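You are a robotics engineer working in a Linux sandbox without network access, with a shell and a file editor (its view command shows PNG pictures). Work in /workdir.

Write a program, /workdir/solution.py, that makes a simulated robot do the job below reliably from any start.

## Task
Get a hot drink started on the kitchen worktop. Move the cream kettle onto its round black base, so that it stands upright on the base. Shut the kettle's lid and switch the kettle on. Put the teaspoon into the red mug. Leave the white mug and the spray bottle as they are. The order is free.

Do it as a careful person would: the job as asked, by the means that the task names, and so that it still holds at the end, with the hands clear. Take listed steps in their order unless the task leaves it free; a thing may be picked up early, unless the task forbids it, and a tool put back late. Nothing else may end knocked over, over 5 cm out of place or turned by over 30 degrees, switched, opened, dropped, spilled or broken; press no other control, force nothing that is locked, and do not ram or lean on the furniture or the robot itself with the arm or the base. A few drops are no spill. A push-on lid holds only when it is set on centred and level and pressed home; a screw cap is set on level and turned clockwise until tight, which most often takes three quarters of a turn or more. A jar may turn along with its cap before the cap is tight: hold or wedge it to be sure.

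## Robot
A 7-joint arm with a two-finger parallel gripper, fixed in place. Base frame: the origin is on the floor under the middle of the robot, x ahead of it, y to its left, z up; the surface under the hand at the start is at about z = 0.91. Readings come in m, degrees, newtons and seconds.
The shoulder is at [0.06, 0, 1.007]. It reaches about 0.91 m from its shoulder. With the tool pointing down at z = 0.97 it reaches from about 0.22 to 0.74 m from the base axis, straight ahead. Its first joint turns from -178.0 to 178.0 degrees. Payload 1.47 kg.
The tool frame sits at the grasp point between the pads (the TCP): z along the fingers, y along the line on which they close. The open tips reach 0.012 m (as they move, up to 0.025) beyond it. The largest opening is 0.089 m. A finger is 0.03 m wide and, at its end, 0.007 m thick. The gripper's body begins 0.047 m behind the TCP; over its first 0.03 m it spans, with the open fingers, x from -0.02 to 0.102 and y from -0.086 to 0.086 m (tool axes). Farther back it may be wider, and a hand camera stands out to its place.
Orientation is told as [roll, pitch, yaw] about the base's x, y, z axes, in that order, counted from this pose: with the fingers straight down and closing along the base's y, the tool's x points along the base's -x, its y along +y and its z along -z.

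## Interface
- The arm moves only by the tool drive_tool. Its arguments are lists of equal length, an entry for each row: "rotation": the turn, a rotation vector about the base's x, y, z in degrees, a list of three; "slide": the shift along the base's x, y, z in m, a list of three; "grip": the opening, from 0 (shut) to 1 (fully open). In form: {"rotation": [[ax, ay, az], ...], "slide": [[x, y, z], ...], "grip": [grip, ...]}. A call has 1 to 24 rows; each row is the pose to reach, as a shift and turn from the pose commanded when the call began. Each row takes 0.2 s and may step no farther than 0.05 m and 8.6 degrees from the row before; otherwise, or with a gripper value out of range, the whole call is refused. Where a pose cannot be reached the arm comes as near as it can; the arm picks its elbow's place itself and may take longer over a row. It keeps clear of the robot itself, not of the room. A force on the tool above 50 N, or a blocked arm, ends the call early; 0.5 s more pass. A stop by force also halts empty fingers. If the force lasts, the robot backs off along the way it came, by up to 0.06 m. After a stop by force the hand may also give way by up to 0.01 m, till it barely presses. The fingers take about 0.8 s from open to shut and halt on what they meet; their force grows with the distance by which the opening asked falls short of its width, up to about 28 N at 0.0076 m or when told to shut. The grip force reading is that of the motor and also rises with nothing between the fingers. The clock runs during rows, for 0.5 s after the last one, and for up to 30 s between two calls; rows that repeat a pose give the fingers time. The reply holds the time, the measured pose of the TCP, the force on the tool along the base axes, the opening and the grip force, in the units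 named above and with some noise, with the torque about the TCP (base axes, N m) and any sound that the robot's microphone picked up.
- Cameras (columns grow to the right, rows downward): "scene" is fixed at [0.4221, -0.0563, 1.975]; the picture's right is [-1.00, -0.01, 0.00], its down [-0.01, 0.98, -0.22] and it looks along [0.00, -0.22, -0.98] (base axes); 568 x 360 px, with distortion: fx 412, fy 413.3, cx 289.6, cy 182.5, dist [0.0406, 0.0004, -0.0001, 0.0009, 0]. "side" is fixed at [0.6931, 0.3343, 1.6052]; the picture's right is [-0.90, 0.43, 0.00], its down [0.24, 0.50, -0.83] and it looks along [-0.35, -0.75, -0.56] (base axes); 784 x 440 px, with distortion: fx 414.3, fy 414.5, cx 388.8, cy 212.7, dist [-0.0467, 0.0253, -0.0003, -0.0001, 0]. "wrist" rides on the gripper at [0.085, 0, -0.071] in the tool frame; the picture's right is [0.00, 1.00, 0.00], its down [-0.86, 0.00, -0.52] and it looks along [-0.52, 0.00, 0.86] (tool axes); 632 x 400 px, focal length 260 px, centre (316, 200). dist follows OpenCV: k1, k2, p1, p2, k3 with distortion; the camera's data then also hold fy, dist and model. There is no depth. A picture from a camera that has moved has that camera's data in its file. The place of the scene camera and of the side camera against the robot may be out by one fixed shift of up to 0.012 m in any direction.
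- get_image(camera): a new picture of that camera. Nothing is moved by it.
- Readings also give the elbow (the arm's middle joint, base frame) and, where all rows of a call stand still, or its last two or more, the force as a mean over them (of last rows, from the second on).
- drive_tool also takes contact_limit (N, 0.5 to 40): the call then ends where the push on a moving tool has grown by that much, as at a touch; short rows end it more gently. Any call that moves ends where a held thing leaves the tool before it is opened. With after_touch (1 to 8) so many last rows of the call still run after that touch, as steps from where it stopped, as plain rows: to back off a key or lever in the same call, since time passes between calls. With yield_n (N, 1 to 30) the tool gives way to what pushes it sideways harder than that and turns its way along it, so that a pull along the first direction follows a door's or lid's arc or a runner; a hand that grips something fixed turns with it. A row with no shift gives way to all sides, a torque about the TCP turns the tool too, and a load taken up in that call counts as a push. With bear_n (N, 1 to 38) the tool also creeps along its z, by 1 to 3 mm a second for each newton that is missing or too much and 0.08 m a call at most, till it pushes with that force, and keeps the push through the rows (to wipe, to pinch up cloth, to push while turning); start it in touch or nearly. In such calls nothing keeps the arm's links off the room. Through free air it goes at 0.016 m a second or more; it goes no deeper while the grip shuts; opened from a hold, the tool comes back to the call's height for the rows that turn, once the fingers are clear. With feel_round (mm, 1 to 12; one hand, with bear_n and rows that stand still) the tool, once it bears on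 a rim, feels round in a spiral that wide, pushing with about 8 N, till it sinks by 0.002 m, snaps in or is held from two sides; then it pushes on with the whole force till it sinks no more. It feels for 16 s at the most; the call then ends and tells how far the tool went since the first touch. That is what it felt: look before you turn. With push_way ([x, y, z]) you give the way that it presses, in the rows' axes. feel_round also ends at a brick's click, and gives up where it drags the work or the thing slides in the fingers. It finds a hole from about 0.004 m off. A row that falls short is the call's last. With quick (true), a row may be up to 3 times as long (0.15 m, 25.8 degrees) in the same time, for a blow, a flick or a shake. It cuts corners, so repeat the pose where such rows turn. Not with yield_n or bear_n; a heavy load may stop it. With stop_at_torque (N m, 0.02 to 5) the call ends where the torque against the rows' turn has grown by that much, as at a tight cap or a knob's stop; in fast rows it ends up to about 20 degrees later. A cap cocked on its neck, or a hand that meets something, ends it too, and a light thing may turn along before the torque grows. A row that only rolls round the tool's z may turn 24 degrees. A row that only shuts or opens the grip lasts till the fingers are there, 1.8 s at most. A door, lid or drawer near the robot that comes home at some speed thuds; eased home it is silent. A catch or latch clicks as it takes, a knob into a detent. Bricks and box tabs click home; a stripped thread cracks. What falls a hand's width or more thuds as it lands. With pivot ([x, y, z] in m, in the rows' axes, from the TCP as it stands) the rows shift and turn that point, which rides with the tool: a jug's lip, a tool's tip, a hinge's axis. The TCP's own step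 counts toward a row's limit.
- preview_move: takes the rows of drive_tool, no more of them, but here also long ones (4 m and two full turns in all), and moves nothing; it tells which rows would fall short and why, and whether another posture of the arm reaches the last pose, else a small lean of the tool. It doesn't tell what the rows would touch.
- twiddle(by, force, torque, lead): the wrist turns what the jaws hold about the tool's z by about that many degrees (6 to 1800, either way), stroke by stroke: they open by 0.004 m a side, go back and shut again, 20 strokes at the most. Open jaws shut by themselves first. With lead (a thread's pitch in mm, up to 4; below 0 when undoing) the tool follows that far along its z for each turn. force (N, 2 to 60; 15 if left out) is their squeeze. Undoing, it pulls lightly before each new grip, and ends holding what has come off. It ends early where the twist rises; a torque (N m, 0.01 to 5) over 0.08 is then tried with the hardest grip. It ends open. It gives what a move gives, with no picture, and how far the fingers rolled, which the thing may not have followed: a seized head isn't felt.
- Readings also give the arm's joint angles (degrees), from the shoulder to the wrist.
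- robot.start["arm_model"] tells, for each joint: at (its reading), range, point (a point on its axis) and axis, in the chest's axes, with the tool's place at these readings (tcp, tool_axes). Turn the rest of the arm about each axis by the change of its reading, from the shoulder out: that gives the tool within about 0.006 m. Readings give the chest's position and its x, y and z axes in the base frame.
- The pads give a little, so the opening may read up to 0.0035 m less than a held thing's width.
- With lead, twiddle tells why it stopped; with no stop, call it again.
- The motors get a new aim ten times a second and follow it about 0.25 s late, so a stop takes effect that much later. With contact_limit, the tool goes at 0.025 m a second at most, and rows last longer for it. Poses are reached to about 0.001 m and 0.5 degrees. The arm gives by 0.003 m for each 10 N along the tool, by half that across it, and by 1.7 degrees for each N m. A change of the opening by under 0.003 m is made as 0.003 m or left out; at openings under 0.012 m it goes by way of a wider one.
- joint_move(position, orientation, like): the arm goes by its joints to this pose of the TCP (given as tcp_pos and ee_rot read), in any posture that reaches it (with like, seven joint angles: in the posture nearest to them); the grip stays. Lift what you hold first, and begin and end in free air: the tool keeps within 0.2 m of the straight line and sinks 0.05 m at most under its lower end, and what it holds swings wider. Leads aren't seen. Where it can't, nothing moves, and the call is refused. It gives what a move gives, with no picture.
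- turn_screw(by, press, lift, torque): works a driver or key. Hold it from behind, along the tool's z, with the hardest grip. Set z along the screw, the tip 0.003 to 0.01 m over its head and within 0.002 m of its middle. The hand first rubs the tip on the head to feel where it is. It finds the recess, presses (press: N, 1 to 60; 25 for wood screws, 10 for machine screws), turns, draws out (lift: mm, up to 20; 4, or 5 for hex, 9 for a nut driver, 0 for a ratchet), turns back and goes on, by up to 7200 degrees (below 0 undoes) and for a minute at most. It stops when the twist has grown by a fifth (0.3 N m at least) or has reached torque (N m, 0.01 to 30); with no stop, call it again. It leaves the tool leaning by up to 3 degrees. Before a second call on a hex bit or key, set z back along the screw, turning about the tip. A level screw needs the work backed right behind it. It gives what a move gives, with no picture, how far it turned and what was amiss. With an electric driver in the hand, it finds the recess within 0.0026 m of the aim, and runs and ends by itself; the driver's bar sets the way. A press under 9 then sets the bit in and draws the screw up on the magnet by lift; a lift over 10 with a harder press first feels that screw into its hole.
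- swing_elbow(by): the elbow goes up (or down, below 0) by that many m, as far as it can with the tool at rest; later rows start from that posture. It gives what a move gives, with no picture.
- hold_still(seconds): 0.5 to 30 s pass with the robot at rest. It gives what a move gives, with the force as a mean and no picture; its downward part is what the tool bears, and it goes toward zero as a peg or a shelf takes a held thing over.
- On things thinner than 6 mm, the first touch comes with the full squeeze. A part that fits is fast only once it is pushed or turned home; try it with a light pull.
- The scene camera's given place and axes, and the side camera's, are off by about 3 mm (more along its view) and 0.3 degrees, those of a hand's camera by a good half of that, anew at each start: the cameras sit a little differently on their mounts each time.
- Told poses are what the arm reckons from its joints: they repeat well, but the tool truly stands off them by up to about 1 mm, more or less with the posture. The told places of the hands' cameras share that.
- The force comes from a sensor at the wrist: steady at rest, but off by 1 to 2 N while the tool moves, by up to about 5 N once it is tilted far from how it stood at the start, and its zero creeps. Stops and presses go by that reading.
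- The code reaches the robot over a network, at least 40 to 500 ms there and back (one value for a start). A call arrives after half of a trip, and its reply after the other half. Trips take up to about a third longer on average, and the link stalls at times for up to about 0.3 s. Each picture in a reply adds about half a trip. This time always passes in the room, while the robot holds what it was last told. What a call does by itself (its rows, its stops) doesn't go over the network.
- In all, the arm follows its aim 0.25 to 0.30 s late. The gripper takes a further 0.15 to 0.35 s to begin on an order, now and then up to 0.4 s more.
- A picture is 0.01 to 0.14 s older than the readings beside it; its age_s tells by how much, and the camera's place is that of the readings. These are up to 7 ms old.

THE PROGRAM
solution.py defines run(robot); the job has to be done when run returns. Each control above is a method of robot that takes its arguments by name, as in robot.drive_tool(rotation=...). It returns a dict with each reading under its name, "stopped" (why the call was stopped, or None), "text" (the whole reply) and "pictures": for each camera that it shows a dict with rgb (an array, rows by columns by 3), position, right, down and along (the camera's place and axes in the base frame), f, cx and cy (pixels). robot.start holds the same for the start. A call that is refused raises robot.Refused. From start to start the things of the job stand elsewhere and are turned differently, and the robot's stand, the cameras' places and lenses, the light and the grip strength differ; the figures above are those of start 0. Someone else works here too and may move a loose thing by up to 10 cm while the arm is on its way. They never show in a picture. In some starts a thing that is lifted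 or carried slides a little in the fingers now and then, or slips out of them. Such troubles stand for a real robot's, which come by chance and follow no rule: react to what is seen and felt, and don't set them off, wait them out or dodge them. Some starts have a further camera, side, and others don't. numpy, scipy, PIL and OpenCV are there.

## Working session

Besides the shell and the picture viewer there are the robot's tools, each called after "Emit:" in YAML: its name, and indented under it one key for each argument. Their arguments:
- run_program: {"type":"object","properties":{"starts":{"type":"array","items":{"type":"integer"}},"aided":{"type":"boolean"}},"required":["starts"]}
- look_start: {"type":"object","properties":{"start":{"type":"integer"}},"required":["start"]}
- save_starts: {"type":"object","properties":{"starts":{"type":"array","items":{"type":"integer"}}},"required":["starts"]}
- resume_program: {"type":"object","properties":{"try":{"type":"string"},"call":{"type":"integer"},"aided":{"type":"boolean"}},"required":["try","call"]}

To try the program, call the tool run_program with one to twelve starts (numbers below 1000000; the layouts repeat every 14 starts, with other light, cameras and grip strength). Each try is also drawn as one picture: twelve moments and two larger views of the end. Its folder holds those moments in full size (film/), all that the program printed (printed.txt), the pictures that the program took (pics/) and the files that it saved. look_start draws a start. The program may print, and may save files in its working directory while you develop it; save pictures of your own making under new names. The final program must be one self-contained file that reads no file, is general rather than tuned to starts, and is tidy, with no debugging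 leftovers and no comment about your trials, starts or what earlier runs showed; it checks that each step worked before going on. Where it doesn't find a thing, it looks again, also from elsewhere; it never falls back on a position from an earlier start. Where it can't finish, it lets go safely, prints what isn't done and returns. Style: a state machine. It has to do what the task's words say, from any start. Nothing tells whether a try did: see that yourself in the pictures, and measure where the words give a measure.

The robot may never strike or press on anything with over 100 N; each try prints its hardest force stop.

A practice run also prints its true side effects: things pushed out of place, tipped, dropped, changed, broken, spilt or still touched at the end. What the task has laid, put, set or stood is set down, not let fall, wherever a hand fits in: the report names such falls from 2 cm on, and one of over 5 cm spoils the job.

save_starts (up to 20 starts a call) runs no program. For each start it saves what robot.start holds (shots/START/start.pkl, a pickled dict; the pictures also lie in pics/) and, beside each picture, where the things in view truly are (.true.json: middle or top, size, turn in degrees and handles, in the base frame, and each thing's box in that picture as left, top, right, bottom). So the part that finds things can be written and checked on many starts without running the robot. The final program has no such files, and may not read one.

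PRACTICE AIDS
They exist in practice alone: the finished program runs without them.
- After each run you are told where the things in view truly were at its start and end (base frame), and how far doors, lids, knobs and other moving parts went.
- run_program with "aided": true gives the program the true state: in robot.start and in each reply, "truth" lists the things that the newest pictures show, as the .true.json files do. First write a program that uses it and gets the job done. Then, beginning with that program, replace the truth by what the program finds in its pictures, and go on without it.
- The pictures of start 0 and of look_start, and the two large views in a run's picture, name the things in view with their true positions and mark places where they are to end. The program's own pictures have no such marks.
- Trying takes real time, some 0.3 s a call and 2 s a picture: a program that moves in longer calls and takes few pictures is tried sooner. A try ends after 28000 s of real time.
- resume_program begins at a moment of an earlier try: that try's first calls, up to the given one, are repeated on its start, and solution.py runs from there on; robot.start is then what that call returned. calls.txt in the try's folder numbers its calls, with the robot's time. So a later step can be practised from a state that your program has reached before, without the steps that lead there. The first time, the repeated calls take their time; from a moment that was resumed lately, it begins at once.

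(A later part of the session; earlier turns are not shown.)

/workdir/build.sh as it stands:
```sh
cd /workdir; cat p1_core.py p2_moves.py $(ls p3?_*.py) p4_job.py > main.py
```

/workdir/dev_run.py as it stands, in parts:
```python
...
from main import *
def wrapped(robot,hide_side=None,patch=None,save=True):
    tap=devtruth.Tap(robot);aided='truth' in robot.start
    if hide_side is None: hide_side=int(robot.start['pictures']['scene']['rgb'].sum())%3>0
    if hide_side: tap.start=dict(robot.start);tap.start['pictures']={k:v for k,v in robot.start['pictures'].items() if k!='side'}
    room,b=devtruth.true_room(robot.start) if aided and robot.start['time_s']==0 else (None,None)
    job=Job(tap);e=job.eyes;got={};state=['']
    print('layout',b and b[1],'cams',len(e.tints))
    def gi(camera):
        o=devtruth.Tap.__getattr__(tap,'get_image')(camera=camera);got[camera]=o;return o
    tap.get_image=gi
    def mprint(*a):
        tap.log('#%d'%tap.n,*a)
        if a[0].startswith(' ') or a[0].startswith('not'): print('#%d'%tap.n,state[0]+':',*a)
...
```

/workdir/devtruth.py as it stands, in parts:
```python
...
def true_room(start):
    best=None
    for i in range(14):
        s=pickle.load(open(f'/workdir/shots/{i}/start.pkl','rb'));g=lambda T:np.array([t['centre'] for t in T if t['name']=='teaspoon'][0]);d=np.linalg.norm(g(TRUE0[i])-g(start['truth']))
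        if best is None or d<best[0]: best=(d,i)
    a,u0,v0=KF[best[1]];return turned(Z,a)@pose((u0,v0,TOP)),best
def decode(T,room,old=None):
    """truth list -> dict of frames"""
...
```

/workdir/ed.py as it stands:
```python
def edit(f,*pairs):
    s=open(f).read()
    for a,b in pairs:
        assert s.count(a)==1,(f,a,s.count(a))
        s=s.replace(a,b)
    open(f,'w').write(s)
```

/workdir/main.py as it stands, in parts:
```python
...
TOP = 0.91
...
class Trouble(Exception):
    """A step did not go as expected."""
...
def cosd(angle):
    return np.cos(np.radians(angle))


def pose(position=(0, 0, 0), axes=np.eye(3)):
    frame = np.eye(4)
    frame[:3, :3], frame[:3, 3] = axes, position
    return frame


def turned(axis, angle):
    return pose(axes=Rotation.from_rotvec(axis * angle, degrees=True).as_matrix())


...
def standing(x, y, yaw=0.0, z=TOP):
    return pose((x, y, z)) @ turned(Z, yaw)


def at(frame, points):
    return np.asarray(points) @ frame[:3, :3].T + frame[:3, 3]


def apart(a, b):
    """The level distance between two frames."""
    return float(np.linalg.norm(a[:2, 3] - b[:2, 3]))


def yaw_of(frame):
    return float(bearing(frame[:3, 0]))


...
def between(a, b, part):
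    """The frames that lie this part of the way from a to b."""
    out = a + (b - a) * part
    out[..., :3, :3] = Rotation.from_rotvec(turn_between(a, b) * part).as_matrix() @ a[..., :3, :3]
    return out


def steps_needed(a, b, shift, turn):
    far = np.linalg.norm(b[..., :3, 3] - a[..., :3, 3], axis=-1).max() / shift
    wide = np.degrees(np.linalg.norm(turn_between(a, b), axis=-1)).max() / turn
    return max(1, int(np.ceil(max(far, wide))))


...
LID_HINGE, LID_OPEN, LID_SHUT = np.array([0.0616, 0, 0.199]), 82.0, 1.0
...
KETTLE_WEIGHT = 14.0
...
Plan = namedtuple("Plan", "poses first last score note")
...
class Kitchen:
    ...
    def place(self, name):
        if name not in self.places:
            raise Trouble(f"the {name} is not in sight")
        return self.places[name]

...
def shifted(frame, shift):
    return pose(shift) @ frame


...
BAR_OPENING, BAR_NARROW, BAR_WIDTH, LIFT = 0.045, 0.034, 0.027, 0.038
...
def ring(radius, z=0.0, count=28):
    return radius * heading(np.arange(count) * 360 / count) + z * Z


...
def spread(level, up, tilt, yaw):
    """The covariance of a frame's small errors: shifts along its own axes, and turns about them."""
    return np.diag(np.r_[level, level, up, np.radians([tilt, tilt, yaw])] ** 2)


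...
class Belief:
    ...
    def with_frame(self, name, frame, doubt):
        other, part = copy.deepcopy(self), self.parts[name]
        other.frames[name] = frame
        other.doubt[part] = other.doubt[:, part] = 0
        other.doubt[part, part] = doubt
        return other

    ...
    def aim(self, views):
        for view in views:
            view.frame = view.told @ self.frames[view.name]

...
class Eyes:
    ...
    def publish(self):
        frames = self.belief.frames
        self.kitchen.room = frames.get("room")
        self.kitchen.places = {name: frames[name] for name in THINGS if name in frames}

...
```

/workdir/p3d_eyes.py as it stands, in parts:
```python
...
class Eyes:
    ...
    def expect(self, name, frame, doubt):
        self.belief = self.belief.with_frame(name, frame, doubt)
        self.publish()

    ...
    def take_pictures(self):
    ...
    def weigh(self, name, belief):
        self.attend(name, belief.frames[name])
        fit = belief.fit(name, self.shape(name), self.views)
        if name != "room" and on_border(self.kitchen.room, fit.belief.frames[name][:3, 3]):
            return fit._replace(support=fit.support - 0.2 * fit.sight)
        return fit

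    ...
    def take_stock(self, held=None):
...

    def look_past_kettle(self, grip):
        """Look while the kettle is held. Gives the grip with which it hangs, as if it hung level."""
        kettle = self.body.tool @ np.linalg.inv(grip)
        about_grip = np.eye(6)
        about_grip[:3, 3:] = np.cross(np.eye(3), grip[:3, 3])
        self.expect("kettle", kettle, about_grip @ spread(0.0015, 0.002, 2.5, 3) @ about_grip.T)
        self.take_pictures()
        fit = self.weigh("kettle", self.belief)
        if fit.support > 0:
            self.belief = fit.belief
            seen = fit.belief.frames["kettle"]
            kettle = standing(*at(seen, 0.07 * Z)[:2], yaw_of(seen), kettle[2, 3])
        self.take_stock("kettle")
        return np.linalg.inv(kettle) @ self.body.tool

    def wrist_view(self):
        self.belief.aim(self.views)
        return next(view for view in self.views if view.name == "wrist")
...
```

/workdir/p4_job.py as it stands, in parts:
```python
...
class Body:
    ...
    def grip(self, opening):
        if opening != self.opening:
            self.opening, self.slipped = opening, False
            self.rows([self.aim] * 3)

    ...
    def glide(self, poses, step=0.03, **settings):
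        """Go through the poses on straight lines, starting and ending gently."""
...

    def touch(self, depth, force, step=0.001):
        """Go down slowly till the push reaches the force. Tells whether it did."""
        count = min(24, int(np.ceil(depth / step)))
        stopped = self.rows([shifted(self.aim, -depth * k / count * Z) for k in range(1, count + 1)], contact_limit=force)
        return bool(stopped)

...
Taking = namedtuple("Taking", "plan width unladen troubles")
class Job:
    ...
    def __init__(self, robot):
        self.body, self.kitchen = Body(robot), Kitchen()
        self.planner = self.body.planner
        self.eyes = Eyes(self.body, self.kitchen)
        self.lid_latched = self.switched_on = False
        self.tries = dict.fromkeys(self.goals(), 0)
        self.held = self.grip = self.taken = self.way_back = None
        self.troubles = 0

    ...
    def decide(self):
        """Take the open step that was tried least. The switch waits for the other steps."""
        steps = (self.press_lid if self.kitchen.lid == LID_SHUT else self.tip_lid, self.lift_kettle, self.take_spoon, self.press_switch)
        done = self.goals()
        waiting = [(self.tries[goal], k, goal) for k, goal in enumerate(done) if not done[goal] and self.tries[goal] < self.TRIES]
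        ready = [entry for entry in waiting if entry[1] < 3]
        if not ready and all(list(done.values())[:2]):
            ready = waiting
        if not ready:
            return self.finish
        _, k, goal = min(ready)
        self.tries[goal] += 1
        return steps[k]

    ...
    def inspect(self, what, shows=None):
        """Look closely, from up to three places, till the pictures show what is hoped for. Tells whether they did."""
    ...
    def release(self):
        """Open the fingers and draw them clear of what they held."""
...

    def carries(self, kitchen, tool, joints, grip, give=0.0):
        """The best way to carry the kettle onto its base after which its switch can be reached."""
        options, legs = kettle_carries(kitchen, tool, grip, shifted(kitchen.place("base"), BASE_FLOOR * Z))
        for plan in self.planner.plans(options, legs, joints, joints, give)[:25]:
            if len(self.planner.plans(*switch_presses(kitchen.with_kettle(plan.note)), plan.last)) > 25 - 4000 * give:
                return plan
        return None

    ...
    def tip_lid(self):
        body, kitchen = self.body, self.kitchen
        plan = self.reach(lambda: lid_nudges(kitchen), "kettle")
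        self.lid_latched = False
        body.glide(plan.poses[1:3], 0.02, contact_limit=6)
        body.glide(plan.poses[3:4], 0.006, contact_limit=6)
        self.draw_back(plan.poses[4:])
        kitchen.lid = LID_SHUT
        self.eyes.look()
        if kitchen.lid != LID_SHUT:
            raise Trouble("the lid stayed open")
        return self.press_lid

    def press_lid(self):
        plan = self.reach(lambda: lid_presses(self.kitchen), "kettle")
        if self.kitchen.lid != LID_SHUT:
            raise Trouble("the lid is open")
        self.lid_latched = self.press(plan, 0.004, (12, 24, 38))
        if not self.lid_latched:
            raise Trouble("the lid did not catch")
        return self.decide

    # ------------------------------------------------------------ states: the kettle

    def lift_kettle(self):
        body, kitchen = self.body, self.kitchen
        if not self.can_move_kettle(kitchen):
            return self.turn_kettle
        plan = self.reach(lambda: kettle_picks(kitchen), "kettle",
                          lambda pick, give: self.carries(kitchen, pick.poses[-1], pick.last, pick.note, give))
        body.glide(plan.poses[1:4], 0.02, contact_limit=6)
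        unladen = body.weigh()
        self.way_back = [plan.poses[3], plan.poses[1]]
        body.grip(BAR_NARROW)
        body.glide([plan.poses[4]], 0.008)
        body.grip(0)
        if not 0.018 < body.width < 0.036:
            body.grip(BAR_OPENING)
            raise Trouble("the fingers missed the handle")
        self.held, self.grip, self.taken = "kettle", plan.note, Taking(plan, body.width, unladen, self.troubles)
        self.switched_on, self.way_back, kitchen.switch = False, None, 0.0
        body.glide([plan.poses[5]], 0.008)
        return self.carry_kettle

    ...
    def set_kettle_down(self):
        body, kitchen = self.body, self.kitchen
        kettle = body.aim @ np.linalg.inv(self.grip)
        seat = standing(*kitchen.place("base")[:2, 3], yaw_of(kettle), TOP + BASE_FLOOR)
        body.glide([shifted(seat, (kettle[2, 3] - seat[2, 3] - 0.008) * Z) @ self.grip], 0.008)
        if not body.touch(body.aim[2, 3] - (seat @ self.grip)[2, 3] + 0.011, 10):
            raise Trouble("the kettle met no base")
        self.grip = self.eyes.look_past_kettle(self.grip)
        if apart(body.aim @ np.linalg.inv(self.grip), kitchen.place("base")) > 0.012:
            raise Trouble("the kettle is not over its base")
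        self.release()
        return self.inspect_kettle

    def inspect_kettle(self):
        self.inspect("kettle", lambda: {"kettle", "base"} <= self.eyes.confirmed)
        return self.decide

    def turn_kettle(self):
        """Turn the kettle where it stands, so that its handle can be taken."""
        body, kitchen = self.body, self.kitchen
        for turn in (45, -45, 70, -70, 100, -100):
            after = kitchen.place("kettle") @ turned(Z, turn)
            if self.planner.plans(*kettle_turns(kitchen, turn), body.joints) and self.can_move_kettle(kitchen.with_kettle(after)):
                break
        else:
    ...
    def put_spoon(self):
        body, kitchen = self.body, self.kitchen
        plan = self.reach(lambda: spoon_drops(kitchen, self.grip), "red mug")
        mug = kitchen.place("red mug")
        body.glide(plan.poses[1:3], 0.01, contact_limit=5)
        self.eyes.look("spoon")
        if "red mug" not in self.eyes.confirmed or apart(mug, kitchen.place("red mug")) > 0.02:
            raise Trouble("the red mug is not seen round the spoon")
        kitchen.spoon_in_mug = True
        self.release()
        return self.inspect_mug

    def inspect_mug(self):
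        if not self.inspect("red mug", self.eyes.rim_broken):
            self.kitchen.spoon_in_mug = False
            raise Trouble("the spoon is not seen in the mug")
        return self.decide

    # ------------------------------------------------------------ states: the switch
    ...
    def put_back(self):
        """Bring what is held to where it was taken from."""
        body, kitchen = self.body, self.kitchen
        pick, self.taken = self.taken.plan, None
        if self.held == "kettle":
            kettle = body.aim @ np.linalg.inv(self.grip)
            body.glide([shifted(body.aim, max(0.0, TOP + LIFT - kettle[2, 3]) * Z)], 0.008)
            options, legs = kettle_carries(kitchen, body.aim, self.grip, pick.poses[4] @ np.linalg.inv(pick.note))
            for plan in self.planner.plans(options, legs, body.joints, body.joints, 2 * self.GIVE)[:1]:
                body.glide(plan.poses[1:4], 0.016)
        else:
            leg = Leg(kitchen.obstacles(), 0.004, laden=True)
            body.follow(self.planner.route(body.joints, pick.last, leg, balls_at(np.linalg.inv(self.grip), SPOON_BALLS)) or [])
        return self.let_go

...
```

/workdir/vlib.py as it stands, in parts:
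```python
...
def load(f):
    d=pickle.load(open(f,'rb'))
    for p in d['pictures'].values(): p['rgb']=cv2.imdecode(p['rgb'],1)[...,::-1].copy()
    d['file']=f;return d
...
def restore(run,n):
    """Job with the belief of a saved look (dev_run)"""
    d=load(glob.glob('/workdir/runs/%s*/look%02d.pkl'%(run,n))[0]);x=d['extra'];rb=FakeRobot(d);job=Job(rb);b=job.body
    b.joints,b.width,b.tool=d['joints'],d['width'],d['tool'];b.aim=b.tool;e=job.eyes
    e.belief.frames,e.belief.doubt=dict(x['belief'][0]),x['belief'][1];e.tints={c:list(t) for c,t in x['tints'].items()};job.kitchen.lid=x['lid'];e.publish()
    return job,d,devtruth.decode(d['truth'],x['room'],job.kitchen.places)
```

Emit:
resume_program:
  try: "027_start26"
  call: 60
  aided: true

```text
start 26: the program ran to its end; ended at 157 s after 22 calls; force stops 0; side effects: kettle is still touched; picture: runs/028_start26/film.png
truly, at the start (base frame, m): kettle middle [0.671, -0.484, 1.008], turned -119.0 degrees; kettle base top [0.427, -0.631, 0.927], turned -16.0 degrees; kettle lid middle [0.661, -0.503, 1.166], turned to 81.3 degrees (shut 0.0, open 82.0); kettle switch middle [0.575, -0.459, 0.932], turned to 0.0 degrees (shut 0.0, open 14.0); teaspoon middle [0.552, 0.055, 0.917], turned -176.0 degrees; mug middle [0.706, -0.102, 0.957], turned 9.0 degrees; tea bag middle [0.39, -0.135, 0.915]
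truly, at the end (base frame, m): kettle middle [0.495, -0.627, 1.04], turned -174.0 degrees; kettle base top [0.419, -0.634, 0.927], turned -22.0 degrees; kettle lid middle [0.536, -0.643, 1.135], turned to -0.0 degrees (shut 0.0, open 82.0); kettle switch middle [0.453, -0.522, 0.988], turned to -0.0 degrees (shut 0.0, open 14.0); teaspoon middle [0.552, 0.055, 0.917], turned -176.0 degrees; mug middle [0.706, -0.102, 0.957], turned 9.0 degrees; kettle base middle [0.419, -0.634, 0.921], turned -22.0 degrees; second socket switch middle [0.682, -0.561, 1.167], turned to 7.0 degrees (shut -7.0, open 7.0); socket switch middle [0.703, -0.54, 1.167], turned to -6.9 degrees (shut -7.0, open 7.0); top drawer middle [0.423, -0.322, 0.787], slid to 0.0 (shut 0.0, open 0.475)
truly, parts that move: kettle lid turns from 0 (shut) to 82 (open) degrees: 81.3 at the start, -0 to 81.3 on the way, -0 at the end; kettle switch turns from 0 (shut) to 14 (open) degrees: 0 at the start, 0 to 0 on the way, -0 at the end; spray bottle trigger turns from 0 (shut) to 20 (open) degrees: -0 at the start, -0 to -0 on the way, -0 at the end; second socket switch turns from -7 (shut) to 7 (open) degrees: 7 at the start, 7 to 7 on the way, 7 at the end; top drawer slides from 0 (shut) to 475 (open) mm: 0 at the start, 0 to 0 on the way, 0 at the end; socket switch turns from -7 (shut) to 7 (open) degrees: -6.9 at the start, -6.9 to -6.9 on the way, -6.9 at the end
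turn -30.00000000000003
0 t133 F [  1.3   0.4 -15.4] Tq(kettle) [ 0.12 -1.6  -0.11] w0.0253 gf 27.4 c [ 32.  -2. 102.] dyaw 3 tilt 3 [0.947, 1.153]
1 t135 F [  2.    0.1 -15.5] Tq(kettle) [ 0.05 -1.59 -0.12] w0.0256 gf 27.3 c [ 32.  -1. 102.] dyaw 2 tilt 2 [0.947, 1.153]
2 t138 F [  1.1   0.6 -15.4] Tq(kettle) [-0.03 -1.45 -0.09] w0.0317 gf 27.9 c [41.  8. 90.] dyaw -9 tilt 7 [0.923, 1.152]
3 t141 F [  1.8   0.5 -15.5] Tq(kettle) [-0.11 -1.49 -0.14] w0.0317 gf 27.8 c [39. 12. 90.] dyaw -10 tilt 6 [0.926, 1.15]
4 t143 F [  1.7   0.4 -15.1] Tq(kettle) [-0.15 -1.48 -0.13] w0.0312 gf 28.3 c [39. 12. 90.] dyaw -11 tilt 6 [0.926, 1.15]
5 t145 F [  1.5   0.8 -14.6] Tq(kettle) [-0.1  -1.48 -0.14] w0.0312 gf 28.0 c [39. 12. 91.] dyaw -11 tilt 6 [0.926, 1.151]
1 t147 F [  1.9   0.5 -15.2] Tq(kettle) [-0.12 -1.5  -0.15] w0.0312 gf 27.7 c [39. 11. 90.] dyaw -11 tilt 6 [0.926, 1.151]
2 t150 F [  0.6   0.4 -15.5] Tq(kettle) [-0.26 -1.54 -0.25] w0.0365 gf 24.0 c [47. 13. 84.] dyaw -20 tilt 15 [0.903, 1.16]
3 t152 F [  1.4   2.3 -13. ] Tq(kettle) [-0.04 -1.23  0.1 ] w0.0291 gf 27.7 c [49. 23. 87.] dyaw -27 tilt 13 [0.909, 1.16]
4 t154 F [  1.    2.1 -13.1] Tq(kettle) [-0.09 -1.15  0.09] w0.0269 gf 28.1 c [49. 26. 89.] dyaw -31 tilt 12 [0.914, 1.16]
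5 t156 F [  0.4   2.8 -12.7] Tq(kettle) [-0.15 -1.1   0.07] w0.0237 gf 27.9 c [48. 28. 92.] dyaw -34 tilt 13 [0.918, 1.163]
```

```bash
cd /workdir
cat > s31.py <<'EOF'
import glob,pickle,sys,numpy as np,devtruth
from main import *
for r in sorted(sum([glob.glob('runs/%s*'%a) for a in sys.argv[1:]],[])):
    hang=None
    for f in sorted(glob.glob(r+'/look*.pkl')):
        d=pickle.load(open(f,'rb'));x=d['extra'];D=devtruth.decode(d['truth'],x['room'],x['belief'][0]);B=x['belief'][0]
        if 'kettle' not in D or 'base' not in D or 'kettle' not in B or 'base' not in B: continue
        if d['label']=='carry kettle': hang=(D['ktilt'],np.degrees(np.arccos(B['kettle'][2,2])),(at(np.linalg.inv(D['kettle']),at(B['kettle'],.1*Z))*1000)[:2].round(),(at(np.linalg.inv(D['base']),B['base'][:3,3])*1000)[:2].round())
        if d['label']=='inspect kettle':
            print(r[5:],'seat err',(-at(np.linalg.inv(D['kettle']),D['base'][:3,3])*1000)[:2].round(),'z',D['kettle'][2,3],'tilt true %d seen %.1f'%hang[:2],'hang err',hang[2],'base err %.0f'%np.linalg.norm(hang[3]));break
EOF
OMP_NUM_THREADS=1 python3 s31.py 025 026 027
```

```text
025_start15 seat err [2. 3.] z 0.926 tilt true 3 seen 1.7 hang err [-1. -1.] base err 1
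025_start25 seat err [2. 4.] z 0.926 tilt true 4 seen 3.4 hang err [-5.  1.] base err 2
026_start16 seat err [-2. -2.] z 0.926 tilt true 1 seen 1.3 hang err [-1. -1.] base err 1
026_start17 seat err [2. 1.] z 0.926 tilt true 1 seen 0.6 hang err [-1.  0.] base err 2
026_start18 seat err [-1. -1.] z 0.926 tilt true 1 seen 0.6 hang err [-2. -0.] base err 1
026_start19 seat err [0. 3.] z 0.926 tilt true 1 seen 0.5 hang err [-1.  0.] base err 1
026_start20 seat err [-2.  2.] z 0.926 tilt true 1 seen 0.9 hang err [-2. -1.] base err 1
027_start21 seat err [2. 1.] z 0.926 tilt true 2 seen 1.3 hang err [-2.  1.] base err 3
027_start22 seat err [-1. -1.] z 0.926 tilt true 1 seen 0.4 hang err [-0.  0.] base err 2
027_start23 seat err [1. 1.] z 0.926 tilt true 1 seen 0.2 hang err [-0. -0.] base err 2
027_start24 seat err [ 0. -2.] z 0.926 tilt true 1 seen 1.1 hang err [-3. -0.] base err 1
027_start27 seat err [-3.  1.] z 0.926 tilt true 1 seen 0.3 hang err [-2.  2.] base err 2
```

```bash
cd /workdir && cat > e1.py <<'EOF'
from ed import edit
edit('p3d_eyes.py',
('''    def look_past_kettle(self, grip):
        """Look while the kettle is held. Gives the grip with which it hangs, as if it hung level."""
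        kettle = self.body.tool @ np.linalg.inv(grip)
        about_grip = np.eye(6)
        about_grip[:3, 3:] = np.cross(np.eye(3), grip[:3, 3])
        self.expect("kettle", kettle, about_grip @ spread(0.0015, 0.002, 2.5, 3) @ about_grip.T)
        self.take_pictures()
        fit = self.weigh("kettle", self.belief)
        if fit.support > 0:
            self.belief = fit.belief
            seen = fit.belief.frames["kettle"]
            kettle = standing(*at(seen, 0.07 * Z)[:2], yaw_of(seen), kettle[2, 3])
        self.take_stock("kettle")
        return np.linalg.inv(kettle) @ self.body.tool
''','''    def look_past_kettle(self, grip):
        """Look while the kettle is held. It may have turned in the fingers since it hung with this grip."""
        kettle, pivot = self.body.tool @ np.linalg.inv(grip), pose(grip[:3, 3])
        about_pivot = np.eye(6)
        about_pivot[:3, 3:] = np.cross(np.eye(3), pivot[:3, 3])
        doubt = about_pivot @ spread(0.002, 0.003, 2.5, 3) @ about_pivot.T
        self.expect("kettle", kettle, doubt)
        self.take_pictures()
        before, needed = self.belief, 0.0
        for nod, swing in itertools.product((0, -6, 6), (0, -11, 11, -22, 22)):
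            guess = kettle @ pivot @ turned(Z, swing) @ turned(Y, nod) @ np.linalg.inv(pivot)
            fit = self.weigh("kettle", before.with_frame("kettle", guess, doubt))
            support = fit.support - 0.002 * np.hypot(2 * nod, swing)
            if support > needed:
                self.belief, needed = fit.belief, support
        self.take_stock("kettle")
'''))
edit('p4_job.py',
('''    def touch(self, depth, force, step=0.001):''','''    def haul(self, poses):
        """Carry something heavy through the poses in short stretches, no farther than till it shifts in the fingers."""
        width = self.width
        for goal in poses:
            begin = self.aim
            count = steps_needed(begin, goal, 0.035, 14)
            for k in range(1, count + 1):
                self.glide([between(begin, goal, k / count)], 0.016, contact_limit=5)
                if abs(self.width - width) > 0.002:
                    return

    def touch(self, depth, force, step=0.001):'''),
('''        self.held = self.grip = self.taken = self.way_back = None
''','''        self.held = self.grip = self.hang = self.taken = self.way_back = None
'''),
('''        self.held, self.grip, self.taken = "kettle", plan.note, Taking(plan, body.width, unladen, self.troubles)
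''','''        self.held, self.taken = "kettle", Taking(plan, body.width, unladen, self.troubles)
        self.grip = self.hang = plan.note
'''),
('''        body, kitchen = self.body, self.kitchen
        for _ in range(6):
            # A kettle that sags pushes the fingers apart. Its foot has to clear the base's rim all the same.
            sag = np.clip(4 * (body.width - self.taken.width - 0.001), 0, 0.035)
            rise = TOP + LIFT + sag - (body.aim @ np.linalg.inv(self.grip))[2, 3]
            if rise > 0.003:
                body.glide([shifted(body.aim, rise * Z)], 0.008)
            if body.weigh() - self.taken.unladen < 0.4 * KETTLE_WEIGHT:
                print("  the kettle does not hang in the hand")
                return self.let_go
            self.grip = self.eyes.look_past_kettle(self.grip)
            way = apart(body.aim @ np.linalg.inv(self.grip), kitchen.place("base"))
            if way < 0.012:
                return self.set_kettle_down
            plan = self.carries(kitchen, body.aim, body.joints, self.grip, 2 * self.GIVE)
            if not plan:
                break
            body.glide(plan.poses[1:3 if way > 0.2 else 4], 0.016)
        raise Trouble("no way to carry the kettle to its base")
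''','''        body, kitchen = self.body, self.kitchen
        for _ in range(10):
            if body.weigh() - self.taken.unladen < 0.4 * KETTLE_WEIGHT:
                print("  the kettle does not hang in the hand")
                return self.let_go
            seen = self.watch_kettle()
            kettle = body.aim @ np.linalg.inv(self.grip)
            way = apart(kettle, kitchen.place("base"))
            if way < 0.012:
                return self.set_kettle_down
            if seen[2, 2] < cosd(5) and way > 0.19 and apart(body.aim, self.taken.plan.poses[5]) > 0.02:
                print("  the kettle has slid in the fingers")
                return self.let_go
            # A kettle that sags pushes the fingers apart. Its foot has to clear the base's rim all the same.
            sag = np.clip(4 * (body.width - self.taken.width - 0.001), 0, 0.035)
            foot = min(kettle[2, 3] - sag, at(seen, ring(0.078))[:, 2].min() + 0.004)
            if foot < TOP + LIFT - 0.003:
                body.glide([shifted(body.aim, (TOP + LIFT - foot) * Z)], 0.008)
            plan = self.carries(kitchen, body.aim, body.joints, self.grip, 2 * self.GIVE)
            if not plan:
                break
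            body.haul(plan.poses[1:3 if way > 0.2 else 4])
        raise Trouble("no way to carry the kettle to its base")
'''),
('''        if not body.touch(body.aim[2, 3] - (seat @ self.grip)[2, 3] + 0.011, 10):
            raise Trouble("the kettle met no base")
        self.grip = self.eyes.look_past_kettle(self.grip)
        if apart(body.aim @ np.linalg.inv(self.grip), kitchen.place("base")) > 0.012:
''','''        if not body.touch(body.aim[2, 3] - (seat @ self.grip)[2, 3] + 0.02, 10):
            raise Trouble("the kettle met no base")
        self.hang = self.grip
        if apart(self.watch_kettle(), kitchen.place("base")) > 0.015:
'''),
('''    def carries(self, kitchen''','''    def watch_kettle(self):
        """See how the held kettle hangs. The grip becomes that with which it will stand level."""
        tool = self.body.tool
        self.eyes.look_past_kettle(self.hang)
        seen = self.kitchen.place("kettle")
        level = standing(*at(seen, 0.1 * Z)[:2], yaw_of(seen), (tool @ np.linalg.inv(self.grip))[2, 3])
        self.hang, self.grip = np.linalg.inv(seen) @ tool, np.linalg.inv(level) @ tool
        return seen

    def carries(self, kitchen'''),
('''                body.glide(plan.poses[1:4], 0.016)
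''','''                body.glide(plan.poses[1:4], 0.016, contact_limit=5)
'''),
('''self.lift_kettle, self.take_spoon, self.press_switch)
''','''self.lift_kettle,
                 self.take_spoon if "spoon" in self.kitchen.places else self.inspect_mug, self.press_switch)
'''),
('''        kitchen.spoon_in_mug = True
        self.release()
        return self.inspect_mug

    def inspect_mug(self):
        if not self.inspect("red mug", self.eyes.rim_broken):
            self.kitchen.spoon_in_mug = False
            raise Trouble("the spoon is not seen in the mug")
        return self.decide
''','''        self.release()
        return self.inspect_mug

    def inspect_mug(self):
        kitchen, seen = self.kitchen, False
        kitchen.spoon_in_mug = True
        try:
            seen = self.inspect("red mug", self.eyes.rim_broken)
        finally:
            kitchen.spoon_in_mug = seen
        if not seen:
            raise Trouble("the spoon is not seen in the mug")
        return self.decide
'''))
EOF
python3 e1.py && sh build.sh && cat > solution.py <<'EOF'
import sys; sys.path.insert(0,'/workdir')
import dev_run
def run(robot): dev_run.wrapped(robot)
EOF
sed -n 62,80p runs/027_start23/log.txt | cut -c1-200
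```

```text
   #90 drive18 t158 p[0.695, -0.194, 1.077] F[0, 0, -1] w0.0000 stopped in row 9: the held thing left the tool; the commanded pose is now the measured one  K[0.368, -0.573]/0.926/0 l-0 s0 S[0.91, 1.04
#90   trouble: a move was stopped in row 9: the held thing left the tool
#90 recover
#90   the spoon slipped out
   #91 drive6 t162 p[0.641, -0.209, 1.119] F[0, 0, 0] w0.0000   K[0.368, -0.573]/0.926/0 l-0 s0 S[0.91, 1.046]/67
#91 survey
   #92 drive3 t164 p[0.641, -0.209, 1.119] F[0, 0, 0] w0.0888   K[0.368, -0.573]/0.926/0 l-0 s0 S[0.91, 1.046]/67
   #94 joint t168 p[0.428, -0.41, 1.212] F[0, 0, -1] w0.0888   dq9.9
   LOOK14  ba:2/ re:1/0 ke:1/-0 bo:?~ wh:? sp:-- lid+1 room 2
   LOOK15  ba:2/ re:1/0 ke:1/-0 bo:? wh:? sp:-- lid+1 room 2
   LOOK16  ba:1/ re:1/0 ke:1/-0 bo:? wh:? sp:-- lid+1 room 2
   LOOK17  ba:2/ re:2/0 ke:1/-0 bo:? wh:3/-1 sp:-- lid+1 room 2
   LOOK18  ba:2/ re:2/0 ke:1/-1 bo:?~ wh:3/-1 sp:-- lid+1 room 2
   LOOK19  ba:2/ re:2/0 ke:2/-1 bo:? wh:? sp:-- lid+1 room 2
#124 decide
#124 take spoon
#124   trouble: the spoon is not in sight
#124 recover
#124 survey
```

Emit:
run_program:
  starts: [26,23]
  aided: true

```text
start 26: the program ran to its end; ended at 304 s after 154 calls; force stops 0; side effects: none; picture: runs/029_start26/film.png
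truly, at the start (base frame, m): kettle middle [0.671, -0.484, 1.008], turned -119.0 degrees; kettle base top [0.427, -0.631, 0.927], turned -16.0 degrees; kettle lid middle [0.661, -0.503, 1.166], turned to 81.3 degrees (shut 0.0, open 82.0); kettle switch middle [0.575, -0.459, 0.932], turned to 0.0 degrees (shut 0.0, open 14.0); teaspoon middle [0.552, 0.055, 0.917], turned -176.0 degrees; mug middle [0.706, -0.102, 0.957], turned 9.0 degrees; tea bag middle [0.39, -0.135, 0.915]
truly, at the end (base frame, m): kettle middle [0.398, -0.648, 1.024], turned -152.0 degrees; kettle lid middle [0.423, -0.635, 1.125], turned to -0.0 degrees (shut 0.0, open 82.0); kettle switch middle [0.332, -0.575, 0.939], turned to 14.0 degrees (shut 0.0, open 14.0); teaspoon middle [0.708, -0.111, 0.98], turned 165.0 degrees; mug middle [0.706, -0.102, 0.957], turned 9.0 degrees; kettle base middle [0.427, -0.631, 0.921], turned -16.0 degrees; top drawer middle [0.423, -0.322, 0.787], slid to 0.0 (shut 0.0, open 0.475); second socket switch middle [0.682, -0.561, 1.167], turned to 7.0 degrees (shut -7.0, open 7.0); socket switch middle [0.703, -0.54, 1.167], turned to -6.9 degrees (shut -7.0, open 7.0); tea bag middle [0.39, -0.135, 0.915]; microwave door middle [-0.046, -0.694, 0.993], turned to 0.0 degrees (shut 0.0, open 100.0); mug middle [0.53, -0.148, 0.957], turned -95.0 degrees
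truly, parts that move: kettle lid turns from 0 (shut) to 82 (open) degrees: 81.3 at the start, -0 to 81.3 on the way, -0 at the end; kettle switch turns from 0 (shut) to 14 (open) degrees: 0 at the start, 0 to 14 on the way, 14 at the end; spray bottle trigger turns from 0 (shut) to 20 (open) degrees: -0 at the start, -0 to -0 on the way, -0 at the end; second socket switch turns from -7 (shut) to 7 (open) degrees: 7 at the start, 7 to 7 on the way, 7 at the end; socket switch turns from -7 (shut) to 7 (open) degrees: -6.9 at the start, -6.9 to -6.9 on the way, -6.9 at the end; top drawer slides from 0 (shut) to 475 (open) mm: 0 at the start, 0 to 0 on the way, 0 at the end; microwave door turns from 0 (shut) to 100 (open) degrees: 0 at the start, 0 to 0 on the way, 0 at the end; tap spout turns from 0 (shut) to 60 (open) degrees: 0 at the start, 0 to 0 on the way, 0 at the end
layout 12 cams 3
end t302 calls 154 troubles 0 seat 4.2

start 23: the program ran to its end; ended at 225 s after 142 calls; force stops 0; side effects: none; picture: runs/029_start23/film.png
truly, at the start (base frame, m): kettle middle [0.543, -0.376, 1.008], turned -135.0 degrees; kettle base top [0.368, -0.572, 0.927], turned -171.0 degrees; kettle lid middle [0.528, -0.392, 1.166], turned to 81.9 degrees (shut 0.0, open 82.0); kettle switch middle [0.458, -0.325, 0.932], turned to -0.0 degrees (shut 0.0, open 14.0); teaspoon middle [0.616, -0.03, 0.917], turned -59.0 degrees; mug middle [0.677, -0.209, 0.957], turned -130.0 degrees; tea bag middle [0.354, -0.17, 0.915]
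truly, at the end (base frame, m): kettle middle [0.343, -0.592, 1.024], turned -145.0 degrees; kettle lid middle [0.366, -0.576, 1.125], turned to -0.0 degrees (shut 0.0, open 82.0); kettle switch middle [0.269, -0.527, 0.939], turned to 14.0 degrees (shut 0.0, open 14.0); teaspoon middle [0.71, -0.191, 0.981], turned -164.0 degrees; mug middle [0.677, -0.209, 0.957], turned -130.0 degrees; kettle base middle [0.368, -0.572, 0.921], turned -171.0 degrees; top drawer middle [0.387, -0.357, 0.787], slid to 0.0 (shut 0.0, open 0.475); tea bag middle [0.354, -0.17, 0.915]; microwave door middle [-0.082, -0.73, 0.993], turned to 0.0 degrees (shut 0.0, open 100.0); mug middle [0.495, -0.184, 0.957], turned -95.0 degrees
truly, parts that move: kettle lid turns from 0 (shut) to 82 (open) degrees: 81.9 at the start, -0 to 81.9 on the way, -0 at the end; kettle switch turns from 0 (shut) to 14 (open) degrees: -0 at the start, -0 to 14 on the way, 14 at the end; spray bottle trigger turns from 0 (shut) to 20 (open) degrees: -0 at the start, -0 to -0 on the way, -0 at the end; socket switch turns from -7 (shut) to 7 (open) degrees: -7 at the start, -7 to -7 on the way, -7 at the end; second socket switch turns from -7 (shut) to 7 (open) degrees: 7 at the start, 7 to 7 on the way, 7 at the end; top drawer slides from 0 (shut) to 475 (open) mm: 0 at the start, 0 to 0 on the way, 0 at the end; second drawer slides from 0 (shut) to 475 (open) mm: 0 at the start, 0 to 0 on the way, 0 at the end; microwave door turns from 0 (shut) to 100 (open) degrees: 0 at the start, 0 to 0 on the way, 0 at the end
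layout 9 cams 3
end t224 calls 142 troubles 0 seat 1.0
```

```bash
cd /workdir && sed -n 25,66p runs/029_start26/log.txt | cut -c1-150
```

```text
#42 lift kettle
   #43 drive3 t98 p[0.645, -0.422, 1.199] F[2, 0, -2] w0.0448   K[0.686, -0.456]/0.91/0 l-0 s0
   LOOK06  ba:2/ re:2/0 ke:2/0 bo:1/-4 wh:3/-2 sp:3/0 lid+1 room 7
   #52 drive7 t115 p[0.623, -0.57, 1.042] F[1, 0, -2] w0.0448   K[0.686, -0.457]/0.91/0 l-0 s0
   #53 hold_ t116 p[0.623, -0.571, 1.041] F[1, 0, -2] w0.0448  
   #54 drive3 t118 p[0.625, -0.569, 1.042] F[2, 3, -1] w0.0339   K[0.686, -0.458]/0.91/0 l-0 s0
   #55 drive2 t119 p[0.626, -0.568, 1.048] F[2, 2, -4] w0.0339   K[0.686, -0.458]/0.91/0 l-0 s0
   #56 drive3 t121 p[0.625, -0.569, 1.048] F[0, -2, -2] w0.0253   K[0.682, -0.462]/0.909/1 l-0 s0
   #57 drive8 t125 p[0.626, -0.567, 1.088] F[2, 0, -15] w0.0253   K[0.682, -0.458]/0.948/3 l-0 s0
#57 carry kettle
   #58 hold_ t126 p[0.626, -0.567, 1.088] F[2, 0, -15] w0.0253  
   LOOK07  ba:2/ re:2/1 ke:2/-3~ bo:2/-4 wh:? sp:3/0 lid+1 room 7
   #62 drive3 t133 p[0.599, -0.578, 1.088] F[2, 1, -15] w0.0253   K[0.66, -0.471]/0.948/3 l-0 s0
   #63 drive3 t136 p[0.573, -0.591, 1.087] F[2, 0, -15] w0.0253   K[0.639, -0.487]/0.947/3 l-0 s0
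   #64 drive3 t138 p[0.547, -0.602, 1.087] F[2, 0, -16] w0.0253   K[0.617, -0.501]/0.946/3 l-0 s0
   #65 drive3 t140 p[0.521, -0.613, 1.087] F[2, 1, -15] w0.0256   K[0.596, -0.516]/0.947/3 l-0 s0
   #66 drive3 t142 p[0.496, -0.623, 1.088] F[1, 1, -15] w0.0256   K[0.575, -0.528]/0.947/3 l-0 s0
   #67 drive3 t144 p[0.472, -0.634, 1.088] F[2, 1, -15] w0.0256   K[0.555, -0.544]/0.947/3 l-0 s0
   #68 drive3 t147 p[0.446, -0.644, 1.088] F[2, 1, -15] w0.0256   K[0.532, -0.558]/0.947/3 l-0 s0
   #69 drive3 t149 p[0.42, -0.654, 1.088] F[1, 1, -15] w0.0256   K[0.511, -0.571]/0.947/2 l-0 s0
   #70 hold_ t150 p[0.421, -0.654, 1.088] F[2, 1, -15] w0.0256  
   LOOK08  ba:3/ re:2/1 ke:2/-1~ bo:? wh:? sp:3/0 lid+1 room 7
   #74 drive2 t156 p[0.403, -0.661, 1.088] F[1, 1, -15] w0.0256   K[0.497, -0.583]/0.947/2 l-0 s0
   #75 drive2 t158 p[0.385, -0.666, 1.087] F[2, 1, -15] w0.0256   K[0.483, -0.593]/0.947/2 l-0 s0
   #76 drive2 t160 p[0.367, -0.672, 1.088] F[1, 1, -15] w0.0256   K[0.468, -0.604]/0.947/2 l-0 s0
   #77 drive2 t162 p[0.35, -0.677, 1.088] F[1, 1, -15] w0.0256   K[0.454, -0.613]/0.947/2 l-0 s0
   #78 drive2 t163 p[0.331, -0.682, 1.088] F[1, 1, -15] w0.0256   K[0.438, -0.622]/0.947/3 l-0 s0
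   #79 drive2 t165 p[0.315, -0.687, 1.088] F[2, 1, -15] w0.0256   K[0.424, -0.632]/0.947/3 l-0 s0
   #80 hold_ t166 p[0.314, -0.688, 1.088] F[1, 1, -15] w0.0256  
   LOOK09  ba:2/ re:2/1 ke:6/-0~ bo:? wh:? sp:3/0 lid+1 room 7
#83 set kettle down
   #84 drive2 t172 p[0.314, -0.687, 1.08] F[1, 1, -15] w0.0256   K[0.424, -0.633]/0.939/3 l-0 s0
   #85 drive24 t177 p[0.314, -0.687, 1.061] F[0, 1, -9] w0.0248 stopped in row 21: the force on the tool changed by as much as was asked; the commande
   LOOK10  ba:2/ re:2/1 ke:5/-2~ bo:? wh:? sp:3/0 lid+1 room 7
   #89 drive3 t183 p[0.314, -0.688, 1.064] F[-2, 1, 0] w0.0451   K[0.425, -0.633]/0.926/0 l-0 s0
   #90 drive7 t186 p[0.293, -0.644, 1.107] F[1, 1, -1] w0.0451   K[0.426, -0.633]/0.926/0 l-0 s0
#90 inspect kettle
   #91 drive3 t188 p[0.293, -0.644, 1.108] F[1, 1, -1] w0.0883   K[0.426, -0.633]/0.926/0 l-0 s0
   #93 joint t192 p[0.217, -0.606, 1.204] F[0, 1, 0] w0.0883   dq10.7
   #94 joint t194 p[0.329, -0.534, 1.162] F[1, 0, -1] w0.0883   dq11.5
   LOOK11  ba:2/ re:2/1 ke:1/-1 bo:? wh:? sp:3/0 lid+1 room 8
#97 decide
```

```bash
cd /workdir && cat >> dev_run.py <<'EOF'

class Shim:
    def __init__(s,r,start): s.r,s.start,s.Refused=r,start,r.Refused
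    def __getattr__(s,n): return getattr(s.r,n)
def resumed(robot,run,n,setup):
    """setup(job,T) -> first state"""
    import vlib
    old,d,T=vlib.restore(run,n)
    start=dict(robot.start);start['pictures']=d['pictures'];start.setdefault('arm_model',d['extra']['start']['arm_model'])
    def patch(job,tap):
        e=job.eyes;e.belief=old.eyes.belief
        for c in e.tints: e.tints[c]+=old.eyes.tints[c]
        job.kitchen.lid=old.kitchen.lid;e.publish();job.lid_latched=job.kitchen.lid==LID_SHUT
        first=setup(job,T);job.find_room=first
    wrapped(Shim(robot,start),hide_side=False,patch=patch,room=d['extra']['room'])
def holding_kettle(job,T):
    b=job.body;b.opening=0;k=job.kitchen.places['kettle'];k=standing(*at(k,.07*Z)[:2],yaw_of(k),TOP+LIFT)
    job.grip=job.hang=np.linalg.inv(k)@b.tool;job.held='kettle'
    job.taken=Taking(Plan([b.tool]*4+[shifted(b.tool,-LIFT*Z),b.tool],b.joints,b.joints,0,job.grip),b.width,1.5,0);return job.carry_kettle
EOF
python3 - <<'EOF'
from ed import edit
edit('dev_run.py',('patch=None,save=True):','patch=None,save=True,room=None):'),("room,b=devtruth.true_room(robot.start) if aided and robot.start['time_s']==0 else (None,None)","room,b=devtruth.true_room(robot.start) if aided and robot.start['time_s']==0 else (room,None)"))
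EOF
cat > solution.py <<'EOF'
import sys; sys.path.insert(0,'/workdir')
import dev_run
def run(robot): dev_run.resumed(robot,'027_start26',7,dev_run.holding_kettle)
EOF
```

```text
(no output)
```

Emit:
resume_program:
  try: "027_start26"
  call: 60
  aided: true

```text
start 26: the program ran to its end; ended at 383 s after 133 calls; force stops 0; side effects: none; picture: runs/030_start26/film.png
truly, at the start (base frame, m): kettle middle [0.671, -0.484, 1.008], turned -119.0 degrees; kettle base top [0.427, -0.631, 0.927], turned -16.0 degrees; kettle lid middle [0.661, -0.503, 1.166], turned to 81.3 degrees (shut 0.0, open 82.0); kettle switch middle [0.575, -0.459, 0.932], turned to 0.0 degrees (shut 0.0, open 14.0); teaspoon middle [0.552, 0.055, 0.917], turned -176.0 degrees; mug middle [0.706, -0.102, 0.957], turned 9.0 degrees; tea bag middle [0.39, -0.135, 0.915]
truly, at the end (base frame, m): kettle middle [0.394, -0.645, 1.024], turned -155.0 degrees; kettle lid middle [0.42, -0.634, 1.125], turned to -0.0 degrees (shut 0.0, open 82.0); kettle switch middle [0.333, -0.569, 0.939], turned to 14.0 degrees (shut 0.0, open 14.0); teaspoon middle [0.708, -0.111, 0.98], turned 164.0 degrees; mug middle [0.706, -0.102, 0.957], turned 9.0 degrees; kettle base middle [0.426, -0.631, 0.921], turned -16.0 degrees; top drawer middle [0.423, -0.322, 0.787], slid to 0.0 (shut 0.0, open 0.475); microwave door middle [-0.046, -0.694, 0.993], turned to 0.0 degrees (shut 0.0, open 100.0); tea bag middle [0.39, -0.135, 0.915]; second socket switch middle [0.682, -0.561, 1.167], turned to 7.0 degrees (shut -7.0, open 7.0); socket switch middle [0.703, -0.54, 1.167], turned to -6.9 degrees (shut -7.0, open 7.0)
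truly, parts that move: kettle lid turns from 0 (shut) to 82 (open) degrees: 81.3 at the start, -0 to 81.3 on the way, -0 at the end; kettle switch turns from 0 (shut) to 14 (open) degrees: 0 at the start, 0 to 14 on the way, 14 at the end; second socket switch turns from -7 (shut) to 7 (open) degrees: 7 at the start, 7 to 7 on the way, 7 at the end; socket switch turns from -7 (shut) to 7 (open) degrees: -6.9 at the start, -6.9 to -6.9 on the way, -6.9 at the end; spray bottle trigger turns from 0 (shut) to 20 (open) degrees: -0 at the start, -0 to -0 on the way, -0 at the end; top drawer slides from 0 (shut) to 475 (open) mm: 0 at the start, 0 to 0 on the way, 0 at the end; second drawer slides from 0 (shut) to 475 (open) mm: 0 at the start, 0 to 0 on the way, 0 at the end; microwave door turns from 0 (shut) to 100 (open) degrees: 0 at the start, 0 to 0 on the way, 0 at the end
layout None cams 3
#6 carry kettle:   trouble: a move was stopped in row 3: the force on the tool changed by as much as was asked
#10 carry kettle:   the kettle has slid in the fingers
end t381 calls 133 troubles 1 seat 2.7
```

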